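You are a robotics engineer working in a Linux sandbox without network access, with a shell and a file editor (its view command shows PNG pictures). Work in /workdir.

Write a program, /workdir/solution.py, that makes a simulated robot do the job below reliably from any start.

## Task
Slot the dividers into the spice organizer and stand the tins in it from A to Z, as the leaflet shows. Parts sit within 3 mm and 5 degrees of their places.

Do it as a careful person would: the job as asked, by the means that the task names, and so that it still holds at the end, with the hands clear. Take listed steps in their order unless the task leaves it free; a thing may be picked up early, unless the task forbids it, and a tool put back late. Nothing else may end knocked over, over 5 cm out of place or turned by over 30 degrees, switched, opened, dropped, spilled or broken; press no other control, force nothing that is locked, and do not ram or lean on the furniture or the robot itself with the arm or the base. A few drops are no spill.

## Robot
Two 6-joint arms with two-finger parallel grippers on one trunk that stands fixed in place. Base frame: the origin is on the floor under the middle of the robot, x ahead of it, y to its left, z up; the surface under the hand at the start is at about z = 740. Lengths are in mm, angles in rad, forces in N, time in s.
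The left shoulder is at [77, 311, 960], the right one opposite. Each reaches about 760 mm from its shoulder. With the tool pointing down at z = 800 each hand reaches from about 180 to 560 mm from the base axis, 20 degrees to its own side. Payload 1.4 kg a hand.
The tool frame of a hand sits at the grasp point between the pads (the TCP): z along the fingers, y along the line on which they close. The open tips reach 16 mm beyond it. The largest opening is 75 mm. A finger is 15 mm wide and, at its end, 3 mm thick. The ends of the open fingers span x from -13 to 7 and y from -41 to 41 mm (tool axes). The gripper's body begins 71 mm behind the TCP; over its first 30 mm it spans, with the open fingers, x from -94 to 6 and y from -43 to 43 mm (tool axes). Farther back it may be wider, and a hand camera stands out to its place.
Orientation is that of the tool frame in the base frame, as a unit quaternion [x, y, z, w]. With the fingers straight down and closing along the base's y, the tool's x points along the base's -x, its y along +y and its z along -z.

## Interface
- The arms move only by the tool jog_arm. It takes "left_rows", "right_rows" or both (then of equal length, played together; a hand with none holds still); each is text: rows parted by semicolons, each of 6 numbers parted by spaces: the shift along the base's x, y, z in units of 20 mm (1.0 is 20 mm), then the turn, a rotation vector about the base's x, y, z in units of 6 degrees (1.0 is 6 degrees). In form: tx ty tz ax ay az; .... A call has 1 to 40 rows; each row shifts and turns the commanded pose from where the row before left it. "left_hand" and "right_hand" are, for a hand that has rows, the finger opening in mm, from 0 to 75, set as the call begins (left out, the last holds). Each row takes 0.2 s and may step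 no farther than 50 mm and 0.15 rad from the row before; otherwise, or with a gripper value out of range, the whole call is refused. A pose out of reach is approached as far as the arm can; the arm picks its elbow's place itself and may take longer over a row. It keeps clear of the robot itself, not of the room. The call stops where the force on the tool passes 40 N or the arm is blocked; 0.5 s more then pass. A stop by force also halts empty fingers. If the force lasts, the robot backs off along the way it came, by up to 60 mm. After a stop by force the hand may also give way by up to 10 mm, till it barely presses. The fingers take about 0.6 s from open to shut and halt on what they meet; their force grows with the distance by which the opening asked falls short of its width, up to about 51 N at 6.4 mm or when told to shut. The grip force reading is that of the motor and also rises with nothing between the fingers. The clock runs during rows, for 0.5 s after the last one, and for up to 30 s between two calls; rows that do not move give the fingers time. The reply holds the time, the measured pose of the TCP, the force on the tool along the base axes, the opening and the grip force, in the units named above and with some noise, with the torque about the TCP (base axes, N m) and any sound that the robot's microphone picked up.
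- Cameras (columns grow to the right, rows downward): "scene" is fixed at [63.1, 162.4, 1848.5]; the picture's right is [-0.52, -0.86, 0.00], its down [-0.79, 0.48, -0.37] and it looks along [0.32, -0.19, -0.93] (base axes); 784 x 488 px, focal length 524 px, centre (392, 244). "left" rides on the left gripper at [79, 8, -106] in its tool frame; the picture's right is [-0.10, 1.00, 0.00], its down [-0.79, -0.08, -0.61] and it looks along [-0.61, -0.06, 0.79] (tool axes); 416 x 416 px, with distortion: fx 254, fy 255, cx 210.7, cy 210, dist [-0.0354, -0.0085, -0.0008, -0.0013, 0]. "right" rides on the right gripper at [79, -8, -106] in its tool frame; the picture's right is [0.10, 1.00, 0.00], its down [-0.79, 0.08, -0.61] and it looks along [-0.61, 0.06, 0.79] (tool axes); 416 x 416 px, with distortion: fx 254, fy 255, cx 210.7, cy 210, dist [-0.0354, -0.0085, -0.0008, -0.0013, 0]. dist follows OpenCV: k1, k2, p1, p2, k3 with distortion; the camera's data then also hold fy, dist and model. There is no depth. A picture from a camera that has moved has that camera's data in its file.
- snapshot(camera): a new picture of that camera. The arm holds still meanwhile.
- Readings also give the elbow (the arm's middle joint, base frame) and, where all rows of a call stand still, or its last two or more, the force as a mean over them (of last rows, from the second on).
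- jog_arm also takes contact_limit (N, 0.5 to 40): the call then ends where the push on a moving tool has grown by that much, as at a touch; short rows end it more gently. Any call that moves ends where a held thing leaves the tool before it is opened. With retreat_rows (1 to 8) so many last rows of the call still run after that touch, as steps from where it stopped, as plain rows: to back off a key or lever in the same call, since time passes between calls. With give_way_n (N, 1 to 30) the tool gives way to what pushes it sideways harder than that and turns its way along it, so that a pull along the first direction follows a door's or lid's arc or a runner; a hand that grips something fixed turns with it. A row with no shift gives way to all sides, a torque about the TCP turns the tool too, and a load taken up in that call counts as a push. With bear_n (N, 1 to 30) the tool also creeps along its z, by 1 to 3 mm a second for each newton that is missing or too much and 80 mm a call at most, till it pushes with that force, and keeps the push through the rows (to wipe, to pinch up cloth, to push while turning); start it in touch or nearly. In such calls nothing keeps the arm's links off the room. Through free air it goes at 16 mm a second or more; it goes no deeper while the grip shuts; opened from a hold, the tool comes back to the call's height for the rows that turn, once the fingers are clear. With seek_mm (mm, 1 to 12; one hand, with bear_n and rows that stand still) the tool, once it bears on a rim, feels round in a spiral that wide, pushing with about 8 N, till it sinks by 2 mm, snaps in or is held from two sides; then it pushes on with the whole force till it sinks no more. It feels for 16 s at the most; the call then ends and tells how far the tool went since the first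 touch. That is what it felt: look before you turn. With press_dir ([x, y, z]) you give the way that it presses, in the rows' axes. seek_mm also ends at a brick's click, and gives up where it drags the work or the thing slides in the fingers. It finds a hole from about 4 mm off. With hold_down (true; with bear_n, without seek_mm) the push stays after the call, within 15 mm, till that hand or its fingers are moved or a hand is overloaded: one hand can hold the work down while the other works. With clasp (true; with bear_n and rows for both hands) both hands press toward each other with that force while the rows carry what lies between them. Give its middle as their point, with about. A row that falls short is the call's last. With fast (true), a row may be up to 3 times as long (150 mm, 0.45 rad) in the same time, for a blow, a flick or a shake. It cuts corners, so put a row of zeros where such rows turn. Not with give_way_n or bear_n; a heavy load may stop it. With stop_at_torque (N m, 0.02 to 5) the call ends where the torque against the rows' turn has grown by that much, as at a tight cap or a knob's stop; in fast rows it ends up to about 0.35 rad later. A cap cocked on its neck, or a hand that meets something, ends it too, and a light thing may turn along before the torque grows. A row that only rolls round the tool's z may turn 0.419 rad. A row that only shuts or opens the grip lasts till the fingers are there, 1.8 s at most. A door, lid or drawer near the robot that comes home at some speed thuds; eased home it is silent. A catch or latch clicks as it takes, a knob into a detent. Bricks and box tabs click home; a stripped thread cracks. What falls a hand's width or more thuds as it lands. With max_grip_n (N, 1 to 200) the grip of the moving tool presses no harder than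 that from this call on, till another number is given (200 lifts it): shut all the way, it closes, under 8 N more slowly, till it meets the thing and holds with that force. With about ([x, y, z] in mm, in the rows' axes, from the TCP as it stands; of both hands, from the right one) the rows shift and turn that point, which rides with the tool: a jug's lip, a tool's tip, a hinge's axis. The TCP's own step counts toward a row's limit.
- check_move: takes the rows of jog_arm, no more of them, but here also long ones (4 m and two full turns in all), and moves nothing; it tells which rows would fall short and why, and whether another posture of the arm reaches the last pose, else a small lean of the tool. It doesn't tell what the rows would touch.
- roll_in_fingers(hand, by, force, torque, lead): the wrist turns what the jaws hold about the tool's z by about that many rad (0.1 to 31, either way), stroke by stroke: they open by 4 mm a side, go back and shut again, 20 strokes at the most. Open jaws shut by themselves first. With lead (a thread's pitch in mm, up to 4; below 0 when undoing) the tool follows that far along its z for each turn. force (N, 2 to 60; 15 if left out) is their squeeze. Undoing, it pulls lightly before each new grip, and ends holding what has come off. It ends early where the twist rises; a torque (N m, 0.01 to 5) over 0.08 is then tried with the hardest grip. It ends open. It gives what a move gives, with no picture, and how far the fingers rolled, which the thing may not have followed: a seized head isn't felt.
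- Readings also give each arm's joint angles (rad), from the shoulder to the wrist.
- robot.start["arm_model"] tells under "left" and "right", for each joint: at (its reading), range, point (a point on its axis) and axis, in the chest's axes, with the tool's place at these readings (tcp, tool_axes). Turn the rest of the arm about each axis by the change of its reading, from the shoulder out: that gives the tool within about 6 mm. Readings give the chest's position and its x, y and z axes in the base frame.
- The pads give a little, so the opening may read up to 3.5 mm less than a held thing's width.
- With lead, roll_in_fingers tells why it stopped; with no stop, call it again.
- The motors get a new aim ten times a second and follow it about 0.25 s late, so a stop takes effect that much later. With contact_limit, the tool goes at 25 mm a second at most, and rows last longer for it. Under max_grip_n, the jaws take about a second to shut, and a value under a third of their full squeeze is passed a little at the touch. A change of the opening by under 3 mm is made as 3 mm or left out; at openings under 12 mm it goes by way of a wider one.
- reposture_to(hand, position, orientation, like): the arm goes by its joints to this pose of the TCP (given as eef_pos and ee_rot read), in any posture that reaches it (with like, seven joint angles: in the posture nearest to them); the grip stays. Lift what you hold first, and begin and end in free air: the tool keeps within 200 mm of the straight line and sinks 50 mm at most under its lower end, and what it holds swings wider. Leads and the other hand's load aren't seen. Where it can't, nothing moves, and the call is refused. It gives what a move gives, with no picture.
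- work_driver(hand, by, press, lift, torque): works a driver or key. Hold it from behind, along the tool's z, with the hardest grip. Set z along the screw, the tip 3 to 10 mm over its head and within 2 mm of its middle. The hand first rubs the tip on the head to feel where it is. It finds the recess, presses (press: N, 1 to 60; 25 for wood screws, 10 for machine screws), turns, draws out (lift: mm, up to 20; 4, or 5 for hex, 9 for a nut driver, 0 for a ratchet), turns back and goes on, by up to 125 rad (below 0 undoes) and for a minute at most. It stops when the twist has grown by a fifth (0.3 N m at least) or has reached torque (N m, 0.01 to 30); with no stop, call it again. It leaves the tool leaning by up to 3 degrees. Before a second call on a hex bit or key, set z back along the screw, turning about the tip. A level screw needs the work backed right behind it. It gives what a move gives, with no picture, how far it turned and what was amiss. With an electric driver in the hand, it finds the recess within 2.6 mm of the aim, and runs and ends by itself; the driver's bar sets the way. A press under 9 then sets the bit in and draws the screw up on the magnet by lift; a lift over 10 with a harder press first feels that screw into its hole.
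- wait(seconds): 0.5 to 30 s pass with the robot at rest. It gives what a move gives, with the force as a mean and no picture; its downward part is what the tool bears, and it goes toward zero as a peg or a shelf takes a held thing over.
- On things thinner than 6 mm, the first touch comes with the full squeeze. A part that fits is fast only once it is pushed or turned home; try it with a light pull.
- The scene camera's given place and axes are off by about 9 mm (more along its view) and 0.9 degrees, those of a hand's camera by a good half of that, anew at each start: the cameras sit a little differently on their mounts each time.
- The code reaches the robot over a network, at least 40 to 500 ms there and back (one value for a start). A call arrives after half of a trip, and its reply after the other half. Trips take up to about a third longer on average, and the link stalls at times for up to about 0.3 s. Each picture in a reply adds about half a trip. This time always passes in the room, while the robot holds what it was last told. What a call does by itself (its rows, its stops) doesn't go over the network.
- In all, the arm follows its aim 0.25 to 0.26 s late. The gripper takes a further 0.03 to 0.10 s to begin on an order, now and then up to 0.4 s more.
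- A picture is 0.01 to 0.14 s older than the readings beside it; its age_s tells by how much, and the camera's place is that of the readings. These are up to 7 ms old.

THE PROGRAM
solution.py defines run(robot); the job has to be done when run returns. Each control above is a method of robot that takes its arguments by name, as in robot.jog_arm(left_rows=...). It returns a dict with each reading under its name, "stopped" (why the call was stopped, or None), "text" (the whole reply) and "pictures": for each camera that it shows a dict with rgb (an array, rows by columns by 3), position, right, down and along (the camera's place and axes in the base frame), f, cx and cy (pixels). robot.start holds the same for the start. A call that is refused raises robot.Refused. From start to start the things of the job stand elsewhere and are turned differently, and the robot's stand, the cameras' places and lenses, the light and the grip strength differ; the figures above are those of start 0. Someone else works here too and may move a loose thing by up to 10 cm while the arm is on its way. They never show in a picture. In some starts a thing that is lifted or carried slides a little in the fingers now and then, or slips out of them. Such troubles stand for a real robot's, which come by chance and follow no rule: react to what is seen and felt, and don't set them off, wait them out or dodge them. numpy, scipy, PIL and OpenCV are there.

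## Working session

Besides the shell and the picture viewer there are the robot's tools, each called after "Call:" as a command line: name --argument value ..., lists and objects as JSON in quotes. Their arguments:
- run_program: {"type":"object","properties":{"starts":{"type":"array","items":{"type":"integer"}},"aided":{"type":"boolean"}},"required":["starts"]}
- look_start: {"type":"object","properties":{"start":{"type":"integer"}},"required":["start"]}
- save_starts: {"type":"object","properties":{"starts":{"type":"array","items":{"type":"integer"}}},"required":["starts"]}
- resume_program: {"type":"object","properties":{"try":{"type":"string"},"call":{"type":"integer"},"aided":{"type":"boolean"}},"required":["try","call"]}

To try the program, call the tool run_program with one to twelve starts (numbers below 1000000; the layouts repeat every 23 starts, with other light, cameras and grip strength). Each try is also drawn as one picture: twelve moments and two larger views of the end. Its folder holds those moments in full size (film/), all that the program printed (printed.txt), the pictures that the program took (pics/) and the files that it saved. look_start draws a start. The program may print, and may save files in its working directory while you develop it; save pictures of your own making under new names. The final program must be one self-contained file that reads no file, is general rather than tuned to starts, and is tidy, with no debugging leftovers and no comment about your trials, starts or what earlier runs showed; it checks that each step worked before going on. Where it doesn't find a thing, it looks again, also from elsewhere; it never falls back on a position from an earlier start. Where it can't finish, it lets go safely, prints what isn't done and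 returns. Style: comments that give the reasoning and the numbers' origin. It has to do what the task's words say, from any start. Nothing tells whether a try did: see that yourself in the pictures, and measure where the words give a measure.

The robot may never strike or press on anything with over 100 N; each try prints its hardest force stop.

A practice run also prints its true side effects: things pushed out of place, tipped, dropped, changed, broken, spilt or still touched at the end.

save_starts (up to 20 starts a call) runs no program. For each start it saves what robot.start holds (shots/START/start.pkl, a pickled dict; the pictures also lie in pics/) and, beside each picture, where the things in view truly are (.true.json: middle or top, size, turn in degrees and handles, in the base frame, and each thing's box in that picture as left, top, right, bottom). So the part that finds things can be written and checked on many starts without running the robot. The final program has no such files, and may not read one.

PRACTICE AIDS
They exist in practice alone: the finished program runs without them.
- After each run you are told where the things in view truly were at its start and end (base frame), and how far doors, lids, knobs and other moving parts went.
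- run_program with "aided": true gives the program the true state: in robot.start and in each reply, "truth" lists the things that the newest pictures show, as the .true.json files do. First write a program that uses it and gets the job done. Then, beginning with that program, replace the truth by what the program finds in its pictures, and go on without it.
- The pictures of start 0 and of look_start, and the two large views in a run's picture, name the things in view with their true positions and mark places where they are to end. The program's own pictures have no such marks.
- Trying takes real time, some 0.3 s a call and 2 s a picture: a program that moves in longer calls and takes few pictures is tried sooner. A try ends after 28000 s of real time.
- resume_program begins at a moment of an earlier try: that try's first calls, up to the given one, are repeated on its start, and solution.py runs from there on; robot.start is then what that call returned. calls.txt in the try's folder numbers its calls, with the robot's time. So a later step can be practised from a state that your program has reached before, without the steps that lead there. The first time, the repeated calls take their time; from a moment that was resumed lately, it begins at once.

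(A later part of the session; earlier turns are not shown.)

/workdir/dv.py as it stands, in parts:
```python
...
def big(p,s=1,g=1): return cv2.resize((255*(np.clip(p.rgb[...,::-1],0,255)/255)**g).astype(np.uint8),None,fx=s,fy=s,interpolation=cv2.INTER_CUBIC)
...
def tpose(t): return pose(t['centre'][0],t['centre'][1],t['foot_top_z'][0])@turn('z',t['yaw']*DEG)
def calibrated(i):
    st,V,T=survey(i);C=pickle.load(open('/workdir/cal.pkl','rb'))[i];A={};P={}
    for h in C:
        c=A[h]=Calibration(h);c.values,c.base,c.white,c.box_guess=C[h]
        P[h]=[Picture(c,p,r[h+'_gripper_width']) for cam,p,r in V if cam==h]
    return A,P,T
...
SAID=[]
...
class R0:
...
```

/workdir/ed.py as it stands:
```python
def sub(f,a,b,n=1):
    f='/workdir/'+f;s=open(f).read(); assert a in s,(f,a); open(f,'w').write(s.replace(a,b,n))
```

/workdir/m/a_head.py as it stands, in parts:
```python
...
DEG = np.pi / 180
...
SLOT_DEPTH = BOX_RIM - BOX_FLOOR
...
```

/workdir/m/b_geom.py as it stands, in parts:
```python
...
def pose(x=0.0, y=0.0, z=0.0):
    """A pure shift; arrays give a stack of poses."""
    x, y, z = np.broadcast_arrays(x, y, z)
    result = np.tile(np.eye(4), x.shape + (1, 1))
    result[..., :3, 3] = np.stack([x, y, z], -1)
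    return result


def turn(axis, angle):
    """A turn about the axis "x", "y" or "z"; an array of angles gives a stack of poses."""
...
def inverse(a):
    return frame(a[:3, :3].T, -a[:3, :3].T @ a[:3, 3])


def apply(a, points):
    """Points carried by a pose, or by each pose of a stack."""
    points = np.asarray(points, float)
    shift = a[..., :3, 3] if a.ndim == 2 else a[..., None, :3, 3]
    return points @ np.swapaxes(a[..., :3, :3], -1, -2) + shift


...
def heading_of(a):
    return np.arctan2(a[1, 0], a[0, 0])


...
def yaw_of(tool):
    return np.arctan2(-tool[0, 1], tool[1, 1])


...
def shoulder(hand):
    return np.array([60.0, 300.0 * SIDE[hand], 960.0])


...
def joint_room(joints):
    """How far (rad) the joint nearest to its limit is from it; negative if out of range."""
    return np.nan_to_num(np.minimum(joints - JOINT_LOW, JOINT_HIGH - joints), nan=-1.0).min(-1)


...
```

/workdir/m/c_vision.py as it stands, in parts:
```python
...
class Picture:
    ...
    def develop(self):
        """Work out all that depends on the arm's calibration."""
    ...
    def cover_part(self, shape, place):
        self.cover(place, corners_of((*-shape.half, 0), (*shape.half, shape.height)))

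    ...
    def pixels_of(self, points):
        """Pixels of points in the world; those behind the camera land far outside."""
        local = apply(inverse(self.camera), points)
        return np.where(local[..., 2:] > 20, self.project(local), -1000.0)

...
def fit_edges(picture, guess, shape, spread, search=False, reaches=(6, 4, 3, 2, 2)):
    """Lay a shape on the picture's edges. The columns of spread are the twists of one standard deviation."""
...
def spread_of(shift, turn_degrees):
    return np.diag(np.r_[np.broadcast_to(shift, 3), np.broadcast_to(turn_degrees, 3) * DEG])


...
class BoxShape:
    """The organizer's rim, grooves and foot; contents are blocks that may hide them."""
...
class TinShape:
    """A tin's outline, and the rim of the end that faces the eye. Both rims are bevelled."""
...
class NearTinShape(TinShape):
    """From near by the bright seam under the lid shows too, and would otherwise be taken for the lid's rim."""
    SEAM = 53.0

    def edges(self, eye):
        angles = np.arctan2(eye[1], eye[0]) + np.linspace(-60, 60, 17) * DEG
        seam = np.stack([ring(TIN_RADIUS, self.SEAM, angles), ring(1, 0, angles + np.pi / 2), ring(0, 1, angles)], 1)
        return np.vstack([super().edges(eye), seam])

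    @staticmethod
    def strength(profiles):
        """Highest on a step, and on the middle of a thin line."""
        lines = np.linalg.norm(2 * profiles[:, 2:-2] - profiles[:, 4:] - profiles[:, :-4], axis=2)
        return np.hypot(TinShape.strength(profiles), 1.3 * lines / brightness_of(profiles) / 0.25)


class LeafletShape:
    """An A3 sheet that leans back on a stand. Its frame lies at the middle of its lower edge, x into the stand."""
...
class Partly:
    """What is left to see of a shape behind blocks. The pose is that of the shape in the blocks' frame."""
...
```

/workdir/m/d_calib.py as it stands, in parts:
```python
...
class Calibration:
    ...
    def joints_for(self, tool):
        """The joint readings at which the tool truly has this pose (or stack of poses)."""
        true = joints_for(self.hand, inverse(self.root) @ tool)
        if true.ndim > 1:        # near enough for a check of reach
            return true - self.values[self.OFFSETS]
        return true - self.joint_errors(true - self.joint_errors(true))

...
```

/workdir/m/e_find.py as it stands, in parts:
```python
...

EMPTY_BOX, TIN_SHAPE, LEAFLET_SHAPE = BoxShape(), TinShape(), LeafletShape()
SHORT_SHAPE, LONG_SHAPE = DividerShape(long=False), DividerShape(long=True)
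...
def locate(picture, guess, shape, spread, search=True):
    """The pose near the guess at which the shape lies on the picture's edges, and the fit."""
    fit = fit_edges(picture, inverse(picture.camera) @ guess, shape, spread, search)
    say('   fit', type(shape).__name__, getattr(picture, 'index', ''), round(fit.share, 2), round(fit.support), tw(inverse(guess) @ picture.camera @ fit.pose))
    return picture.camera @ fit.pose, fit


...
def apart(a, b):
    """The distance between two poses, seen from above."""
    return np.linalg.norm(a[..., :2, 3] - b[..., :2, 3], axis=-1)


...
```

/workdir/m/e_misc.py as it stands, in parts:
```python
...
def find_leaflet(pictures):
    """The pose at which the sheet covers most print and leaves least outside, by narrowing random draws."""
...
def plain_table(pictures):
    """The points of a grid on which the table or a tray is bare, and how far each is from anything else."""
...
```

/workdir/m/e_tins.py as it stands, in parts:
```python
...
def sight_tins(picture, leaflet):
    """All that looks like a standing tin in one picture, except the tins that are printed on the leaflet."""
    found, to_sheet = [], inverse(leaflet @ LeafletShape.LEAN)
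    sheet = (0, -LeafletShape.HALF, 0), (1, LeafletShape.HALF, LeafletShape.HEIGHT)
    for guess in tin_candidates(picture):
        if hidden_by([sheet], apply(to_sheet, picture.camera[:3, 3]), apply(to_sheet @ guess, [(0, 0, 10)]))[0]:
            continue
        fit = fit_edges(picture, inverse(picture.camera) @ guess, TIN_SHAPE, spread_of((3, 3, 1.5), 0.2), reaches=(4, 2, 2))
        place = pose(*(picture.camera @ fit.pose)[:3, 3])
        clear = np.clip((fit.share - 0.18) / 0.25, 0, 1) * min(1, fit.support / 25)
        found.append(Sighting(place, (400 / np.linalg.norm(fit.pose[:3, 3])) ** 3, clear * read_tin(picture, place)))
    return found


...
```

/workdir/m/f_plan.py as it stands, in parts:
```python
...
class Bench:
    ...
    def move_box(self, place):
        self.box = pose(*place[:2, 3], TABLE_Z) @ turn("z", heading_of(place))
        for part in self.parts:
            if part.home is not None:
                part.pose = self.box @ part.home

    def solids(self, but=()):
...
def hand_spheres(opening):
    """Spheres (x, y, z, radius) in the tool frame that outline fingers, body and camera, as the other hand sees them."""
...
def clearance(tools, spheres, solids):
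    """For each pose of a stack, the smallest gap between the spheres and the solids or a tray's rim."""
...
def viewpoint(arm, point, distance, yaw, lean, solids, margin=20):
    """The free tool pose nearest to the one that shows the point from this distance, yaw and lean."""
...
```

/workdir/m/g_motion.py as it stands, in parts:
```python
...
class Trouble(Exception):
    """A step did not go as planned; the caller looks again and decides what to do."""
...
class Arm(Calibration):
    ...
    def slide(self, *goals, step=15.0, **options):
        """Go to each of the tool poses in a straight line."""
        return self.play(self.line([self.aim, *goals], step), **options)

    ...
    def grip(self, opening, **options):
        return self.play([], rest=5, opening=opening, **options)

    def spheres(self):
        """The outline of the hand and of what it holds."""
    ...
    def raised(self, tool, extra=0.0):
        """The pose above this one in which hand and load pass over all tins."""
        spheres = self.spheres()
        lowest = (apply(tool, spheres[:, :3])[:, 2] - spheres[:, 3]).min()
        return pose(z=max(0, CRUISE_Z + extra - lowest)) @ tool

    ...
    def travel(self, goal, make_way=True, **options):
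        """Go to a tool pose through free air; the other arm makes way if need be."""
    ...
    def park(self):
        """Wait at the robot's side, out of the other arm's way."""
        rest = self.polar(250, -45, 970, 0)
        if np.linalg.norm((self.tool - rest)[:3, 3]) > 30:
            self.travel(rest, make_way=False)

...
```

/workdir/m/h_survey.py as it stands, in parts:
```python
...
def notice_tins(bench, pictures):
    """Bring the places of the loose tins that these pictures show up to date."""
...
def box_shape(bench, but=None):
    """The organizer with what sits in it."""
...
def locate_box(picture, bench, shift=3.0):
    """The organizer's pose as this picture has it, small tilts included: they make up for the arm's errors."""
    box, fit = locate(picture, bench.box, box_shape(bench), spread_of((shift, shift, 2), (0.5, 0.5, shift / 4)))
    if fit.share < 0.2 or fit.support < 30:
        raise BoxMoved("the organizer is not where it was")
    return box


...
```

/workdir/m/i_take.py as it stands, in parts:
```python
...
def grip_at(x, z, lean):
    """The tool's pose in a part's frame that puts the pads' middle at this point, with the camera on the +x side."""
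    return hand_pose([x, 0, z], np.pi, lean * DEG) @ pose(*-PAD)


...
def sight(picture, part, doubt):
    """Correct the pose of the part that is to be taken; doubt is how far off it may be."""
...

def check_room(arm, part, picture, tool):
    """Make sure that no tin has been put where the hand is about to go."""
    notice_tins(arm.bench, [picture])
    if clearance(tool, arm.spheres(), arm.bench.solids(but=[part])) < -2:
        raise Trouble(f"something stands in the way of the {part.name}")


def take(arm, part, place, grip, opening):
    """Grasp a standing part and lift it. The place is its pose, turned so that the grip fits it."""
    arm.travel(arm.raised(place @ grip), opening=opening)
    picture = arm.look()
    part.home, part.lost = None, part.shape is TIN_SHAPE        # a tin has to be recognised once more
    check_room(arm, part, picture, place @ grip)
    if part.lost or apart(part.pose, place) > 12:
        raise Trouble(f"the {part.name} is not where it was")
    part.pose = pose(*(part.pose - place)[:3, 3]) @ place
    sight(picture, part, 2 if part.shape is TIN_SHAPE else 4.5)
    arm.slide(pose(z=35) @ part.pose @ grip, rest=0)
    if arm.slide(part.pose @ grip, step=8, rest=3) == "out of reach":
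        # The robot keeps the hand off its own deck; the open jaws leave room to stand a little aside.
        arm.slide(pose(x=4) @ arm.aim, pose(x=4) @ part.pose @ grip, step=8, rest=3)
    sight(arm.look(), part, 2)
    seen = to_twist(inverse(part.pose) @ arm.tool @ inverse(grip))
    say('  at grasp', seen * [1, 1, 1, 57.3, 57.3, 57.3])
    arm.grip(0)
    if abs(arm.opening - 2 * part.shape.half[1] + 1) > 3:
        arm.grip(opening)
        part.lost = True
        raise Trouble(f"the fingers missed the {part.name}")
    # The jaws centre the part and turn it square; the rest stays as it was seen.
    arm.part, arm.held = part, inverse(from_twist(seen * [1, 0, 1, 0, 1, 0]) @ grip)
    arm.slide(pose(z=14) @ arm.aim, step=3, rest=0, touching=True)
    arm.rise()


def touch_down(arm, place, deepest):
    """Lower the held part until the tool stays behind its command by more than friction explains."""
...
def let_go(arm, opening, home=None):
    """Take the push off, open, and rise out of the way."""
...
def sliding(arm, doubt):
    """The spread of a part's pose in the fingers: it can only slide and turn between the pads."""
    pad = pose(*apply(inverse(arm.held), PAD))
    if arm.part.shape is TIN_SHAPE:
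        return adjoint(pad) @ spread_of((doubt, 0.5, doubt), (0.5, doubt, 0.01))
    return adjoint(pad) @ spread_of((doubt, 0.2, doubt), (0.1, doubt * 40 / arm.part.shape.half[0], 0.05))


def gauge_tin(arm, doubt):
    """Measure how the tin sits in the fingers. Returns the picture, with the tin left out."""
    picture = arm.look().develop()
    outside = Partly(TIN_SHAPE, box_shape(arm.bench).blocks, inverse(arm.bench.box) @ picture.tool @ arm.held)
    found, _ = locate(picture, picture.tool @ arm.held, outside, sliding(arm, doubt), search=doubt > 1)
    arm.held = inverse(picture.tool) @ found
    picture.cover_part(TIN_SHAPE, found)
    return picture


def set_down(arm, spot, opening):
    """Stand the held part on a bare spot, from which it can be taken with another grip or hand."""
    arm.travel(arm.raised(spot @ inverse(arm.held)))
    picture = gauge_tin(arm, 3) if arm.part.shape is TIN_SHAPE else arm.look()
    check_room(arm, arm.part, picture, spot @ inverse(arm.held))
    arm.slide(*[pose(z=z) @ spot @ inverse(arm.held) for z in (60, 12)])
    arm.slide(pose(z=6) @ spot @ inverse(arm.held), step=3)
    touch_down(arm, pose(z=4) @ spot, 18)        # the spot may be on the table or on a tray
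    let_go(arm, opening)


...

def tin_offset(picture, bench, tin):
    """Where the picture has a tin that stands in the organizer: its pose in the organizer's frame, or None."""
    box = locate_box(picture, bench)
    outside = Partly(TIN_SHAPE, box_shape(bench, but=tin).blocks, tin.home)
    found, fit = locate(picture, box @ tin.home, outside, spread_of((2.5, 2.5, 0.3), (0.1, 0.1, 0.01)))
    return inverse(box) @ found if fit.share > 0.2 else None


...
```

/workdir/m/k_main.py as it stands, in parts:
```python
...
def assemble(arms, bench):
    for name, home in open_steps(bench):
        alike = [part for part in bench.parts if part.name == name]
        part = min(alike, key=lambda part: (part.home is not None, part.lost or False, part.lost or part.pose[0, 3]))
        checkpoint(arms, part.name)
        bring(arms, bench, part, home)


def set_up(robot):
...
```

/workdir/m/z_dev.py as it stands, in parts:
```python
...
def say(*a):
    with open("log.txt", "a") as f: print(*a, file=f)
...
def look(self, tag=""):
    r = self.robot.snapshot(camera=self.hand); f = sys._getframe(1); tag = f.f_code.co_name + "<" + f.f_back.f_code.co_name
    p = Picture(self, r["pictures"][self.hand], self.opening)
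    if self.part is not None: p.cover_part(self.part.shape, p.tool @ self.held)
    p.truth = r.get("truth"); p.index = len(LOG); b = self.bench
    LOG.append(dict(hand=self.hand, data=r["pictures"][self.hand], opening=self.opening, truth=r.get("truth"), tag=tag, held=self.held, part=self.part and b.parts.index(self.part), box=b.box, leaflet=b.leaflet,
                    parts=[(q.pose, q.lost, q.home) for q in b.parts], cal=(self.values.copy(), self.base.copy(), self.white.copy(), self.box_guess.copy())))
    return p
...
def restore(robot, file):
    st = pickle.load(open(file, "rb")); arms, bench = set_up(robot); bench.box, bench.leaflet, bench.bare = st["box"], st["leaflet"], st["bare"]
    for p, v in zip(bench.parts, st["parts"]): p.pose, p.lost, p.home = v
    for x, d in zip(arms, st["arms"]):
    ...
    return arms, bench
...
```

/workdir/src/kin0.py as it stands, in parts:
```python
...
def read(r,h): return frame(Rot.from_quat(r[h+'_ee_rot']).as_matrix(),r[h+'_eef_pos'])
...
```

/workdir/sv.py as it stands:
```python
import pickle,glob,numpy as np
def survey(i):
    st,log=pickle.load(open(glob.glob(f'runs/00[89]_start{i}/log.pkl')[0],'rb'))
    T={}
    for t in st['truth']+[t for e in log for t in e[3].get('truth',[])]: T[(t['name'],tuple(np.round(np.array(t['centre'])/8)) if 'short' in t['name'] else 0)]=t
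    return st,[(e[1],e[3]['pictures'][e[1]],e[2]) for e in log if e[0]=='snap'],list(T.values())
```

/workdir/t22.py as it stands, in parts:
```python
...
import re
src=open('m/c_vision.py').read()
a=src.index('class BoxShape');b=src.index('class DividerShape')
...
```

```bash
cd /workdir && python3 - <<'E'
from ed import sub
sub('m/c_vision.py','SEAM = 53.0','SEAM = 52.7')
sub('m/e_find.py','EMPTY_BOX, TIN_SHAPE, LEAFLET_SHAPE = BoxShape(), TinShape(), LeafletShape()','EMPTY_BOX, TIN_SHAPE, DISTANT_TIN, LEAFLET_SHAPE = BoxShape(), NearTinShape(), TinShape(), LeafletShape()')
sub('m/e_tins.py','''        fit = fit_edges(picture, inverse(picture.camera) @ guess, TIN_SHAPE, spread_of((3, 3, 1.5), 0.2), reaches=(4, 2, 2))
''','''        seen = inverse(picture.camera) @ guess
        shape = TIN_SHAPE if np.linalg.norm(seen[:3, 3]) < 260 else DISTANT_TIN
        fit = fit_edges(picture, seen, shape, spread_of((3, 3, 1.5), 0.2), reaches=(4, 2, 2))
''')
s=open('m/i_take.py').read()
a=s.index('def check_room');b=s.index('    arm.slide(pose(z=35) @ part.pose')
s=s[:a]+'''def check_room(arm, part, picture, tool):
    """Make sure that no tin has been put where the hand is about to go."""
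    notice_tins(arm.bench, [picture])
    if clearance(tool, arm.spheres(), arm.bench.solids(but=[part])) < -2:
        raise Trouble(f"something stands in the way of the {part.name}")


def take(arm, part, place, grip, opening):
    """Grasp a standing part and lift it. The place is its pose, turned so that the grip fits it."""
    hover, steep = arm.raised(place @ grip), -grip[2, 2] > np.cos(32 * DEG)
    # From a hand that leans far, the camera sees the lids edge-on; so it first looks from higher up.
    first = None if steep else viewpoint(arm, apply(place, (0, 0, 50)), 200, yaw_of(hover), 25 * DEG, arm.bench.solids())
    arm.travel(hover if first is None else first, opening=opening)
    picture = arm.look()
    part.home, part.lost = None, part.shape is TIN_SHAPE        # a tin has to be recognised once more
    check_room(arm, part, picture, place @ grip)
    if part.lost or apart(part.pose, place) > 15:
        raise Trouble(f"the {part.name} is not where it was")
    part.pose = pose(*(part.pose - place)[:2, 3]) @ place
    if first is not None:
        arm.travel(arm.raised(part.pose @ grip))
        picture = arm.look()
    sight(picture, part, 3 if part.shape is TIN_SHAPE else 4.5)
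'''+s[b:]
s=s[:s.index('def gauge_tin')]+'''def gauge_tin(arm):
    """Measure how the tin sits in the fingers. Returns the picture, with the tin left out."""
    picture = arm.look().develop()
    found, _ = locate(picture, picture.tool @ arm.held, TIN_SHAPE, sliding(arm, 3))
    arm.held = inverse(picture.tool) @ found
    picture.cover_part(TIN_SHAPE, found)
    return picture


'''+s[s.index('def set_down'):]
s=s.replace("gauge_tin(arm, 3) if","gauge_tin(arm) if")
s=s[:s.index('def tin_offset')]+'''def tin_in_box(picture, bench, tin, guess):
    """The pose in the organizer's frame of a tin that stands on its floor near the guess; None if it is not there.

    One picture tells a tin's distance only roughly. Here the floor's known height makes up for that.
    """
    box = locate_box(picture, bench)
    outside = Partly(TIN_SHAPE, box_shape(bench, but=tin).blocks, guess)
    found, fit = locate(picture.develop(), box @ guess, outside, spread_of((2.5, 2.5, 0.3), (0.1, 0.1, 0.01)))
    return pose(*(inverse(box) @ found - guess)[:2, 3]) @ guess if fit.share > 0.25 else None


def stand_in(arm, home, opening):
    """Stand the held tin in the middle of its cell, and see where it has come to stand."""
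    bench, tin = arm.bench, arm.part
    arm.travel(arm.raised(bench.box @ home @ inverse(arm.held)))
    box = locate_box(gauge_tin(arm), bench)
    bench.move_box(box)
    aim = box @ home
    arm.slide(aim @ pose(z=SLOT_DEPTH + 30) @ inverse(arm.held))
    for tries_left in (3, 2, 1, 0):
        arm.slide(aim @ pose(z=6) @ inverse(arm.held), step=8)
        arm.slide(aim @ pose(z=3) @ inverse(arm.held), step=2)
        touch_down(arm, aim, 7)
        seen = tin_in_box(arm.look(), bench, tin, home)
        say('  contact', None if seen is None else (seen - home)[:2, 3])
        if seen is None or apart(seen, home) < 1.3 or not tries_left:
            break
        aim = aim @ pose(*0.8 * (inverse(seen) @ home)[:3, 3])
    let_go(arm, opening, home)
    tin.home = tin_in_box(arm.look(), bench, tin, home)
    say('RESULT', tin.name, None if tin.home is None else (tin.home - home)[:2, 3])
    if tin.home is None:
        tin.lost = True
        raise Trouble(f"the {tin.name} does not stand in its cell")
    bench.move_box(bench.box)
'''
open('m/i_take.py','w').write(s)
E
grep CHECK runs/031_start0/log.txt; cat > x8.py <<'E'
def main(robot):
    robot.n=N0
    arms,bench=restore(robot,glob.glob(f'/workdir/runs/{RUN}*/cp{N0}.pkl')[0])
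    assemble(arms,bench)
    for a in arms: a.park()
import glob
E
head -3 runs/031_start0/calls.txt | cut -c1-150; tail -1 runs/031_start0/calls.txt | cut -c1-150
```

```text
CHECKPOINT 175 short divider pic 0 t 336
CHECKPOINT 211 long divider pic 15 t 399
CHECKPOINT 243 anise tin pic 27 t 468
1 2.8 s jog_arm
2 2.9 s snapshot
3 7.2 s jog_arm
453 804.1 s snapshot
```

```bash
cd /workdir && cat > t49.py <<'E'
from dv import *
A,P,T=calibrated(37);P=P['left']+P['right'];arms,bench=set_up(R0);bench.move_box(tpose(T[0]))
bench.leaflet,bench.bare=find_leaflet(P),plain_table(P);notice_tins(bench,P);SAID.clear()
part=bench.parts[10];print(part.name,part.pose[:3,3],bench.leaflet[:3,3],heading_of(bench.leaflet)/DEG,[t['centre'] for t in T if 'fennel' in t['name']])
for a in arms:
  print(a.hand,np.linalg.norm(part.pose[:2,3]-shoulder(a.hand)[:2]))
  for x in (0,4,7):
    for z in (58,64):
      leans=np.arange(45,91,5);G=np.array([grip_at(x,z,l) for l in leans]);yaws=np.arange(0,360,3)*DEG
      tools=(part.pose@turn('z',yaws))[:,None]@G
      room=np.minimum(joint_room(a.joints_for(tools)),joint_room(a.joints_for(pose(z=60)@tools)))
      if room.max()>-.5:
        k=room.argmax(0);print(x,z,room.max(0),clearance(tools[k,range(len(k))],hand_spheres(56),bench.solids(but=[part])).round())
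p=min(P,key=lambda p:np.linalg.norm(p.pixels_of(part.pose[:3,3][None])[0]-[208,100]));cv2.imwrite('v/s.png',big(p,2))
E
python3 t49.py
```

```text
fennel tin [ 806.8  -309.    742.66] [744.66 -26.17 740.  ] -1.5966468849993025 [[811.0, -310.0, 775.0]]
left 963.637730253139
right 746.8553577855276
0 58 [-1.   -1.   -1.   -1.   -1.    0.21  0.38  0.46  0.5   0.5 ] [ -5.  -8.  -7.  -5. -10.   2. -11. -23. -34. -45.]
0 64 [-1.   -1.   -1.   -1.   -1.    0.22  0.39  0.48  0.51  0.51] [ -3.  -7.  -7.  -6. -10.   8.  -5. -17. -28. -39.]
4 58 [-1.   -1.   -1.   -1.   -1.    0.3   0.44  0.52  0.55  0.55] [ -5.  -8.  -6.  -6. -10.   2. -11. -23. -34. -45.]
4 64 [-1.   -1.   -1.   -1.   -1.    0.31  0.45  0.53  0.56  0.56] [ -3.  -7.  -6.  -6. -11.   8.  -5. -17. -28. -39.]
7 58 [-1.   -1.   -1.   -1.    0.01  0.36  0.48  0.56  0.59  0.57] [ -5.  -8.  -4.  -7.  14.   2. -11. -23. -34. -45.]
7 64 [-1.   -1.   -1.   -1.   -0.06  0.37  0.49  0.57  0.6   0.59] [ -3.  -7.  -5.  -7.  20.   8.  -5. -17. -28. -39.]
```

View /workdir/v/s.png

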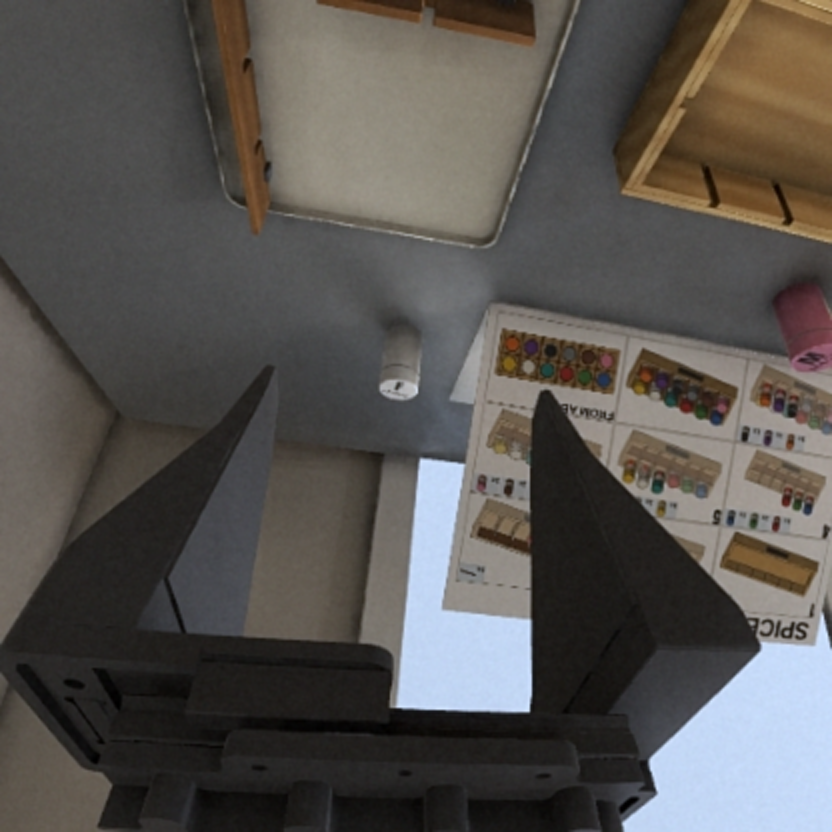

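```bash
cd /workdir && wc -l m/*.py && cat mk.sh lg.sh && cat m/a_head.py m/b_geom.py
```

```text
    39 m/a_head.py
   143 m/b_geom.py
   395 m/c_vision.py
   140 m/d_calib.py
   137 m/e_find.py
    61 m/e_misc.py
   119 m/e_tins.py
   142 m/f_plan.py
   201 m/g_motion.py
   161 m/h_survey.py
   155 m/i_take.py
   140 m/j_divider.py
   168 m/k_main.py
    60 m/z_dev.py
  2061 total
#!/bin/bash
# mk.sh extra.py : development build
cd /workdir; cat m/[a-y]_*.py m/z_dev.py "$@" > solution.py
#!/bin/bash
# lg.sh RUN [pattern]: condensed log
for d in /workdir/runs/$1*; do echo "== $d"; grep -E "${2:-CAL|LINEUP|plate|PLAN|RESULT|TROUBLE|Error|!!}" $d/log.txt | cut -c1-190; grep -A12 Traceback $d/printed.txt | cut -c1-200; done
"""Assemble the spice organizer: five short dividers, the long one, then twelve tins from A to Z.

The joint readings are several degrees off, so each arm first calibrates itself on the organizer.
After that every grasp and every placing is aimed from a close picture of the hand's own camera.
Lengths are in mm. Poses are 4 x 4 matrices; "world" is the robot's base frame.
"""
from copy import copy
from dataclasses import dataclass, field
from itertools import product

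import cv2
import numpy as np
from scipy.ndimage import gaussian_filter1d, maximum_filter
from scipy.optimize import linear_sum_assignment
from scipy.spatial.transform import Rotation

DEG = np.pi / 180

# ---------------------------------------------------------------- the kit, as measured in pictures

TABLE_Z = 740.0                  # from the task; the calibration refines it
TRAY_FLOOR = 4.0                 # things on a tray stand this much higher

# The organizer's frame lies on the table: x along its length, the name plate on the -y wall.
BOX_HALF = np.array([171.8, 61.8])
BOX_RIM, BOX_FLOOR, BOX_FEET = 49.0, 8.8, 1.9
BOX_WALL, GROOVE_DEPTH, GROOVE_HALF = 5.0, 4.3, 2.8
SLOT_DEPTH = BOX_RIM - BOX_FLOOR
CELL = 55.0                      # spacing of the grooves and of the cells
GROOVES = CELL * np.arange(-2, 3)

# A divider's frame lies at the middle of its lower edge, x along it.
SHORT_HALF, LONG_HALF, DIVIDER_HEIGHT, DIVIDER_HALF = 56.5, 166.5, 40.0, 2.5
NOTCH_HALF = 3.2

# A tin's frame lies at the middle of its foot.
TIN_RADIUS, TIN_HEIGHT = 20.0, 70.0

CRUISE_Z = TABLE_Z + BOX_FLOOR + TIN_HEIGHT + 20     # whatever travels stays above this height


# ---------------------------------------------------------------- poses and the arm's kinematics

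def pose(x=0.0, y=0.0, z=0.0):
    """A pure shift; arrays give a stack of poses."""
    x, y, z = np.broadcast_arrays(x, y, z)
    result = np.tile(np.eye(4), x.shape + (1, 1))
    result[..., :3, 3] = np.stack([x, y, z], -1)
    return result


def turn(axis, angle):
    """A turn about the axis "x", "y" or "z"; an array of angles gives a stack of poses."""
    i, j = {"x": (1, 2), "y": (2, 0), "z": (0, 1)}[axis]
    result = np.tile(np.eye(4), np.shape(angle) + (1, 1))
    result[..., i, i] = result[..., j, j] = np.cos(angle)
    result[..., j, i] = np.sin(angle)
    result[..., i, j] = -np.sin(angle)
    return result


def frame(rotation, position):
    result = np.eye(4)
    result[:3, :3], result[:3, 3] = rotation, position
    return result


def inverse(a):
    return frame(a[:3, :3].T, -a[:3, :3].T @ a[:3, 3])


def apply(a, points):
    """Points carried by a pose, or by each pose of a stack."""
    points = np.asarray(points, float)
    shift = a[..., :3, 3] if a.ndim == 2 else a[..., None, :3, 3]
    return points @ np.swapaxes(a[..., :3, :3], -1, -2) + shift


def from_twist(twist):
    """The pose of a twist: a shift followed by a rotation vector."""
    return frame(Rotation.from_rotvec(twist[3:]).as_matrix(), twist[:3])


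def to_twist(a):
    return np.r_[a[:3, 3], Rotation.from_matrix(a[:3, :3]).as_rotvec()]


def adjoint(a):
    """The matrix that rewrites a small twist from the frame a into its parent frame."""
    result = np.zeros((6, 6))
    result[:3, :3] = result[3:, 3:] = a[:3, :3]
    result[:3, 3:] = np.cross(a[:3, 3], a[:3, :3].T).T
    return result


def heading_of(a):
    return np.arctan2(a[1, 0], a[0, 0])


def levelled(a):
    """The same place and heading, standing upright."""
    return pose(*a[:3, 3]) @ turn("z", heading_of(a))


def wrapped(angle, period=2 * np.pi):
    return (angle + period / 2) % period - period / 2


FINGERS_DOWN = np.diag([-1.0, 1.0, -1.0, 1.0])


def hand_pose(position, yaw, lean):
    """A tool pose whose fingers point down and lean towards yaw; the camera trails behind."""
    return pose(*np.moveaxis(np.asarray(position, float), -1, 0)) @ turn("z", yaw) @ turn("y", -lean) @ FINGERS_DOWN


def yaw_of(tool):
    return np.arctan2(-tool[0, 1], tool[1, 1])


# Link lengths and joint ranges as robot.start["arm_model"] gives them, with the joints counted from
# an upright upper arm, a level forearm and fingers straight down.
SIDE = {"left": 1, "right": -1}
SHOULDER_OFFSET, UPPER_ARM, FOREARM, WRIST = 20.0, 264.0, (245.0, 60.0), 74.0
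WRIST_TO_TOOL = pose(-44.0, 0.0, -166.3) @ FINGERS_DOWN
JOINT_AXES = "zyyyxz"
JOINT_LOW = np.array([-2.5, -1.536, -1.25, -3.107, -1.535, -2.059])     # the elbow stays a little bent
JOINT_HIGH = np.array([2.5, 2.059, 1.483, -0.035, 1.535, 2.059])


def shoulder(hand):
    return np.array([60.0, 300.0 * SIDE[hand], 960.0])


def joint_frames(hand, joints):
    """The frame of each of the six joints."""
    links = (shoulder(hand), (SHOULDER_OFFSET, 0, 0), (0, 0, UPPER_ARM), (FOREARM[0], 0, FOREARM[1]),
             (0, 0, -WRIST), (0, 0, 0))
    frames, current = [], np.eye(4)
    for link, axis, angle in zip(links, JOINT_AXES, np.moveaxis(joints, -1, 0)):
        current = current @ pose(*link) @ turn(axis, angle)
        frames.append(current)
    return frames


def forward(hand, joints):
    return joint_frames(hand, joints)[-1] @ WRIST_TO_TOOL


def joints_for(hand, tool):
    """Joint angles for a tool pose or a stack of them; NaN where it is too far."""
    wrist = tool @ inverse(WRIST_TO_TOOL)
    x, y, z = np.moveaxis(wrist[..., :3, 3] - shoulder(hand), -1, 0)
    swing = np.arctan2(y, x)
    rest = turn("z", -swing) @ wrist
    pitch = np.arctan2(rest[..., 0, 2], rest[..., 2, 2])
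    out = np.hypot(x, y) + WRIST * np.sin(pitch) - SHOULDER_OFFSET
    up = z + WRIST * np.cos(pitch)
    forearm = np.hypot(*FOREARM)
    cosine = (out ** 2 + up ** 2 - UPPER_ARM ** 2 - forearm ** 2) / (2 * UPPER_ARM * forearm)
    bend = np.arccos(np.where(np.abs(cosine) <= 1, cosine, np.nan))
    lift = np.arctan2(out, up) - np.arctan2(forearm * np.sin(bend), UPPER_ARM + forearm * np.cos(bend))
    elbow = bend - np.arctan2(*FOREARM)
    return np.stack([swing, lift, elbow, pitch - lift - elbow, -np.arcsin(np.clip(rest[..., 1, 2], -1, 1)),
                     np.arctan2(rest[..., 1, 0], rest[..., 1, 1])], -1)


def joint_room(joints):
    """How far (rad) the joint nearest to its limit is from it; negative if out of range."""
    return np.nan_to_num(np.minimum(joints - JOINT_LOW, JOINT_HIGH - joints), nan=-1.0).min(-1)


def gravity_torques(frames):
    """The weight's torque (N m) on each joint, from rough masses (kg) and centres of the links."""
    links = ((1, 1.2, (0, 0, 132)), (2, 1.0, (120, 0, 55)), (3, 0.45, (0, 0, -55)), (4, 0.35, (0, 0, -10)),
             (5, 0.7, (-5, 0, -80)))
    torques = np.zeros(6)
    for joint, (at, axis) in enumerate(zip(frames, JOINT_AXES)):
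        arm = sum(mass * (apply(frames[link], centre) - at[:3, 3]) for link, mass, centre in links if link >= joint)
        direction = at[:3, "xyz".index(axis)]
        torques[joint] = 9.81e-3 * (arm[0] * direction[1] - arm[1] * direction[0])
    return torques
```

```bash
cd /workdir && cat m/i_take.py
```

```text
# ---------------------------------------------------------------- taking a part and letting it go

PAD = np.array([-3.0, 0.0, 6.0])         # the middle of a finger's pad in the tool frame


def grip_at(x, z, lean):
    """The tool's pose in a part's frame that puts the pads' middle at this point, with the camera on the +x side."""
    return hand_pose([x, 0, z], np.pi, lean * DEG) @ pose(*-PAD)


def filled(picture, place, shape):
    """The share of a divider's inside that has its colour."""
    pixels = picture.pixels_of(apply(place, shape.core))[None]
    shown = picture.shows(pixels)
    return shape.likeness(picture.sample(pixels))[shown].sum() / (shown.sum() + 1)


def sight(picture, part, doubt):
    """Correct the pose of the part that is to be taken; doubt is how far off it may be."""
    round_one = part.shape is TIN_SHAPE
    spread = spread_of((doubt, doubt, 2), (0.4, 0.4, 0.01 if round_one else doubt / 2))
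    found, fit = locate(picture, part.pose, part.shape, spread, search=doubt > 2)
    if not round_one: say('   filled', filled(picture, found, part.shape))
    if fit.share < 0.25 or not (round_one or filled(picture, found, part.shape) > 0.4):
        part.lost = True
        raise Trouble(f"the {part.name} is not where it was")
    part.pose = levelled(found)


def check_room(arm, part, picture, tool):
    """Make sure that no tin has been put where the hand is about to go."""
    notice_tins(arm.bench, [picture])
    if clearance(tool, arm.spheres(), arm.bench.solids(but=[part])) < -2:
        raise Trouble(f"something stands in the way of the {part.name}")


def take(arm, part, place, grip, opening):
    """Grasp a standing part and lift it. The place is its pose, turned so that the grip fits it."""
    hover, steep = arm.raised(place @ grip), -grip[2, 2] > np.cos(32 * DEG)
    # From a hand that leans far, the camera sees the lids edge-on; so it first looks from higher up.
    first = None if steep else viewpoint(arm, apply(place, (0, 0, 50)), 200, yaw_of(hover), 25 * DEG, arm.bench.solids())
    arm.travel(hover if first is None else first, opening=opening)
    picture = arm.look()
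    part.home, part.lost = None, part.shape is TIN_SHAPE        # a tin has to be recognised once more
    check_room(arm, part, picture, place @ grip)
    if part.lost or apart(part.pose, place) > 15:
        raise Trouble(f"the {part.name} is not where it was")
    part.pose = pose(*(part.pose - place)[:2, 3]) @ place
    if first is not None:
        arm.travel(arm.raised(part.pose @ grip))
        picture = arm.look()
    sight(picture, part, 3 if part.shape is TIN_SHAPE else 4.5)
    arm.slide(pose(z=35) @ part.pose @ grip, rest=0)
    if arm.slide(part.pose @ grip, step=8, rest=3) == "out of reach":
        # The robot keeps the hand off its own deck; the open jaws leave room to stand a little aside.
        arm.slide(pose(x=4) @ arm.aim, pose(x=4) @ part.pose @ grip, step=8, rest=3)
    sight(arm.look(), part, 2)
    seen = to_twist(inverse(part.pose) @ arm.tool @ inverse(grip))
    say('  at grasp', seen * [1, 1, 1, 57.3, 57.3, 57.3])
    arm.grip(0)
    if abs(arm.opening - 2 * part.shape.half[1] + 1) > 3:
        arm.grip(opening)
        part.lost = True
        raise Trouble(f"the fingers missed the {part.name}")
    # The jaws centre the part and turn it square; the rest stays as it was seen.
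    arm.part, arm.held = part, inverse(from_twist(seen * [1, 0, 1, 0, 1, 0]) @ grip)
    arm.slide(pose(z=14) @ arm.aim, step=3, rest=0, touching=True)
    arm.rise()


def touch_down(arm, place, deepest):
    """Lower the held part until the tool stays behind its command by more than friction explains."""
    for depth in np.arange(1, deepest + 1, 2):
        arm.slide(place @ pose(z=-depth) @ inverse(arm.held), step=2, touching=True)
        if (arm.tool - arm.aim)[2, 3] > 3:
            break
    say('  down', depth, (arm.tool - arm.aim)[:3, 3], tw(inverse(place) @ arm.tool @ arm.held))


def let_go(arm, opening, home=None):
    """Take the push off, open, and rise out of the way."""
    arm.slide(arm.tool, step=3, rest=0)
    part, arm.part = arm.part, None
    part.pose, part.home = levelled(arm.tool @ arm.held), home
    arm.grip(opening)
    arm.rise()


def sliding(arm, doubt):
    """The spread of a part's pose in the fingers: it can only slide and turn between the pads."""
    pad = pose(*apply(inverse(arm.held), PAD))
    if arm.part.shape is TIN_SHAPE:
        return adjoint(pad) @ spread_of((doubt, 0.5, doubt), (0.5, doubt, 0.01))
    return adjoint(pad) @ spread_of((doubt, 0.2, doubt), (0.1, doubt * 40 / arm.part.shape.half[0], 0.05))


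def gauge_tin(arm):
    """Measure how the tin sits in the fingers. Returns the picture, with the tin left out."""
    picture = arm.look().develop()
    found, _ = locate(picture, picture.tool @ arm.held, TIN_SHAPE, sliding(arm, 3))
    arm.held = inverse(picture.tool) @ found
    picture.cover_part(TIN_SHAPE, found)
    return picture


def set_down(arm, spot, opening):
    """Stand the held part on a bare spot, from which it can be taken with another grip or hand."""
    arm.travel(arm.raised(spot @ inverse(arm.held)))
    picture = gauge_tin(arm) if arm.part.shape is TIN_SHAPE else arm.look()
    check_room(arm, arm.part, picture, spot @ inverse(arm.held))
    arm.slide(*[pose(z=z) @ spot @ inverse(arm.held) for z in (60, 12)])
    arm.slide(pose(z=6) @ spot @ inverse(arm.held), step=3)
    touch_down(arm, pose(z=4) @ spot, 18)        # the spot may be on the table or on a tray
    let_go(arm, opening)


# ---------------------------------------------------------------- standing the tins in

def tin_in_box(picture, bench, tin, guess):
    """The pose in the organizer's frame of a tin that stands on its floor near the guess; None if it is not there.

    One picture tells a tin's distance only roughly. Here the floor's known height makes up for that.
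    """
    box = locate_box(picture, bench)
    outside = Partly(TIN_SHAPE, box_shape(bench, but=tin).blocks, guess)
    found, fit = locate(picture.develop(), box @ guess, outside, spread_of((2.5, 2.5, 0.3), (0.1, 0.1, 0.01)))
    return pose(*(inverse(box) @ found - guess)[:2, 3]) @ guess if fit.share > 0.25 else None


def stand_in(arm, home, opening):
    """Stand the held tin in the middle of its cell, and see where it has come to stand."""
    bench, tin = arm.bench, arm.part
    arm.travel(arm.raised(bench.box @ home @ inverse(arm.held)))
    box = locate_box(gauge_tin(arm), bench)
    bench.move_box(box)
    aim = box @ home
    arm.slide(aim @ pose(z=SLOT_DEPTH + 30) @ inverse(arm.held))
    for tries_left in (3, 2, 1, 0):
        arm.slide(aim @ pose(z=6) @ inverse(arm.held), step=8)
        arm.slide(aim @ pose(z=3) @ inverse(arm.held), step=2)
        touch_down(arm, aim, 7)
        seen = tin_in_box(arm.look(), bench, tin, home)
        say('  contact', None if seen is None else (seen - home)[:2, 3])
        if seen is None or apart(seen, home) < 1.3 or not tries_left:
            break
        aim = aim @ pose(*0.8 * (inverse(seen) @ home)[:3, 3])
    let_go(arm, opening, home)
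    tin.home = tin_in_box(arm.look(), bench, tin, home)
    say('RESULT', tin.name, None if tin.home is None else (tin.home - home)[:2, 3])
    if tin.home is None:
        tin.lost = True
        raise Trouble(f"the {tin.name} does not stand in its cell")
    bench.move_box(bench.box)
```

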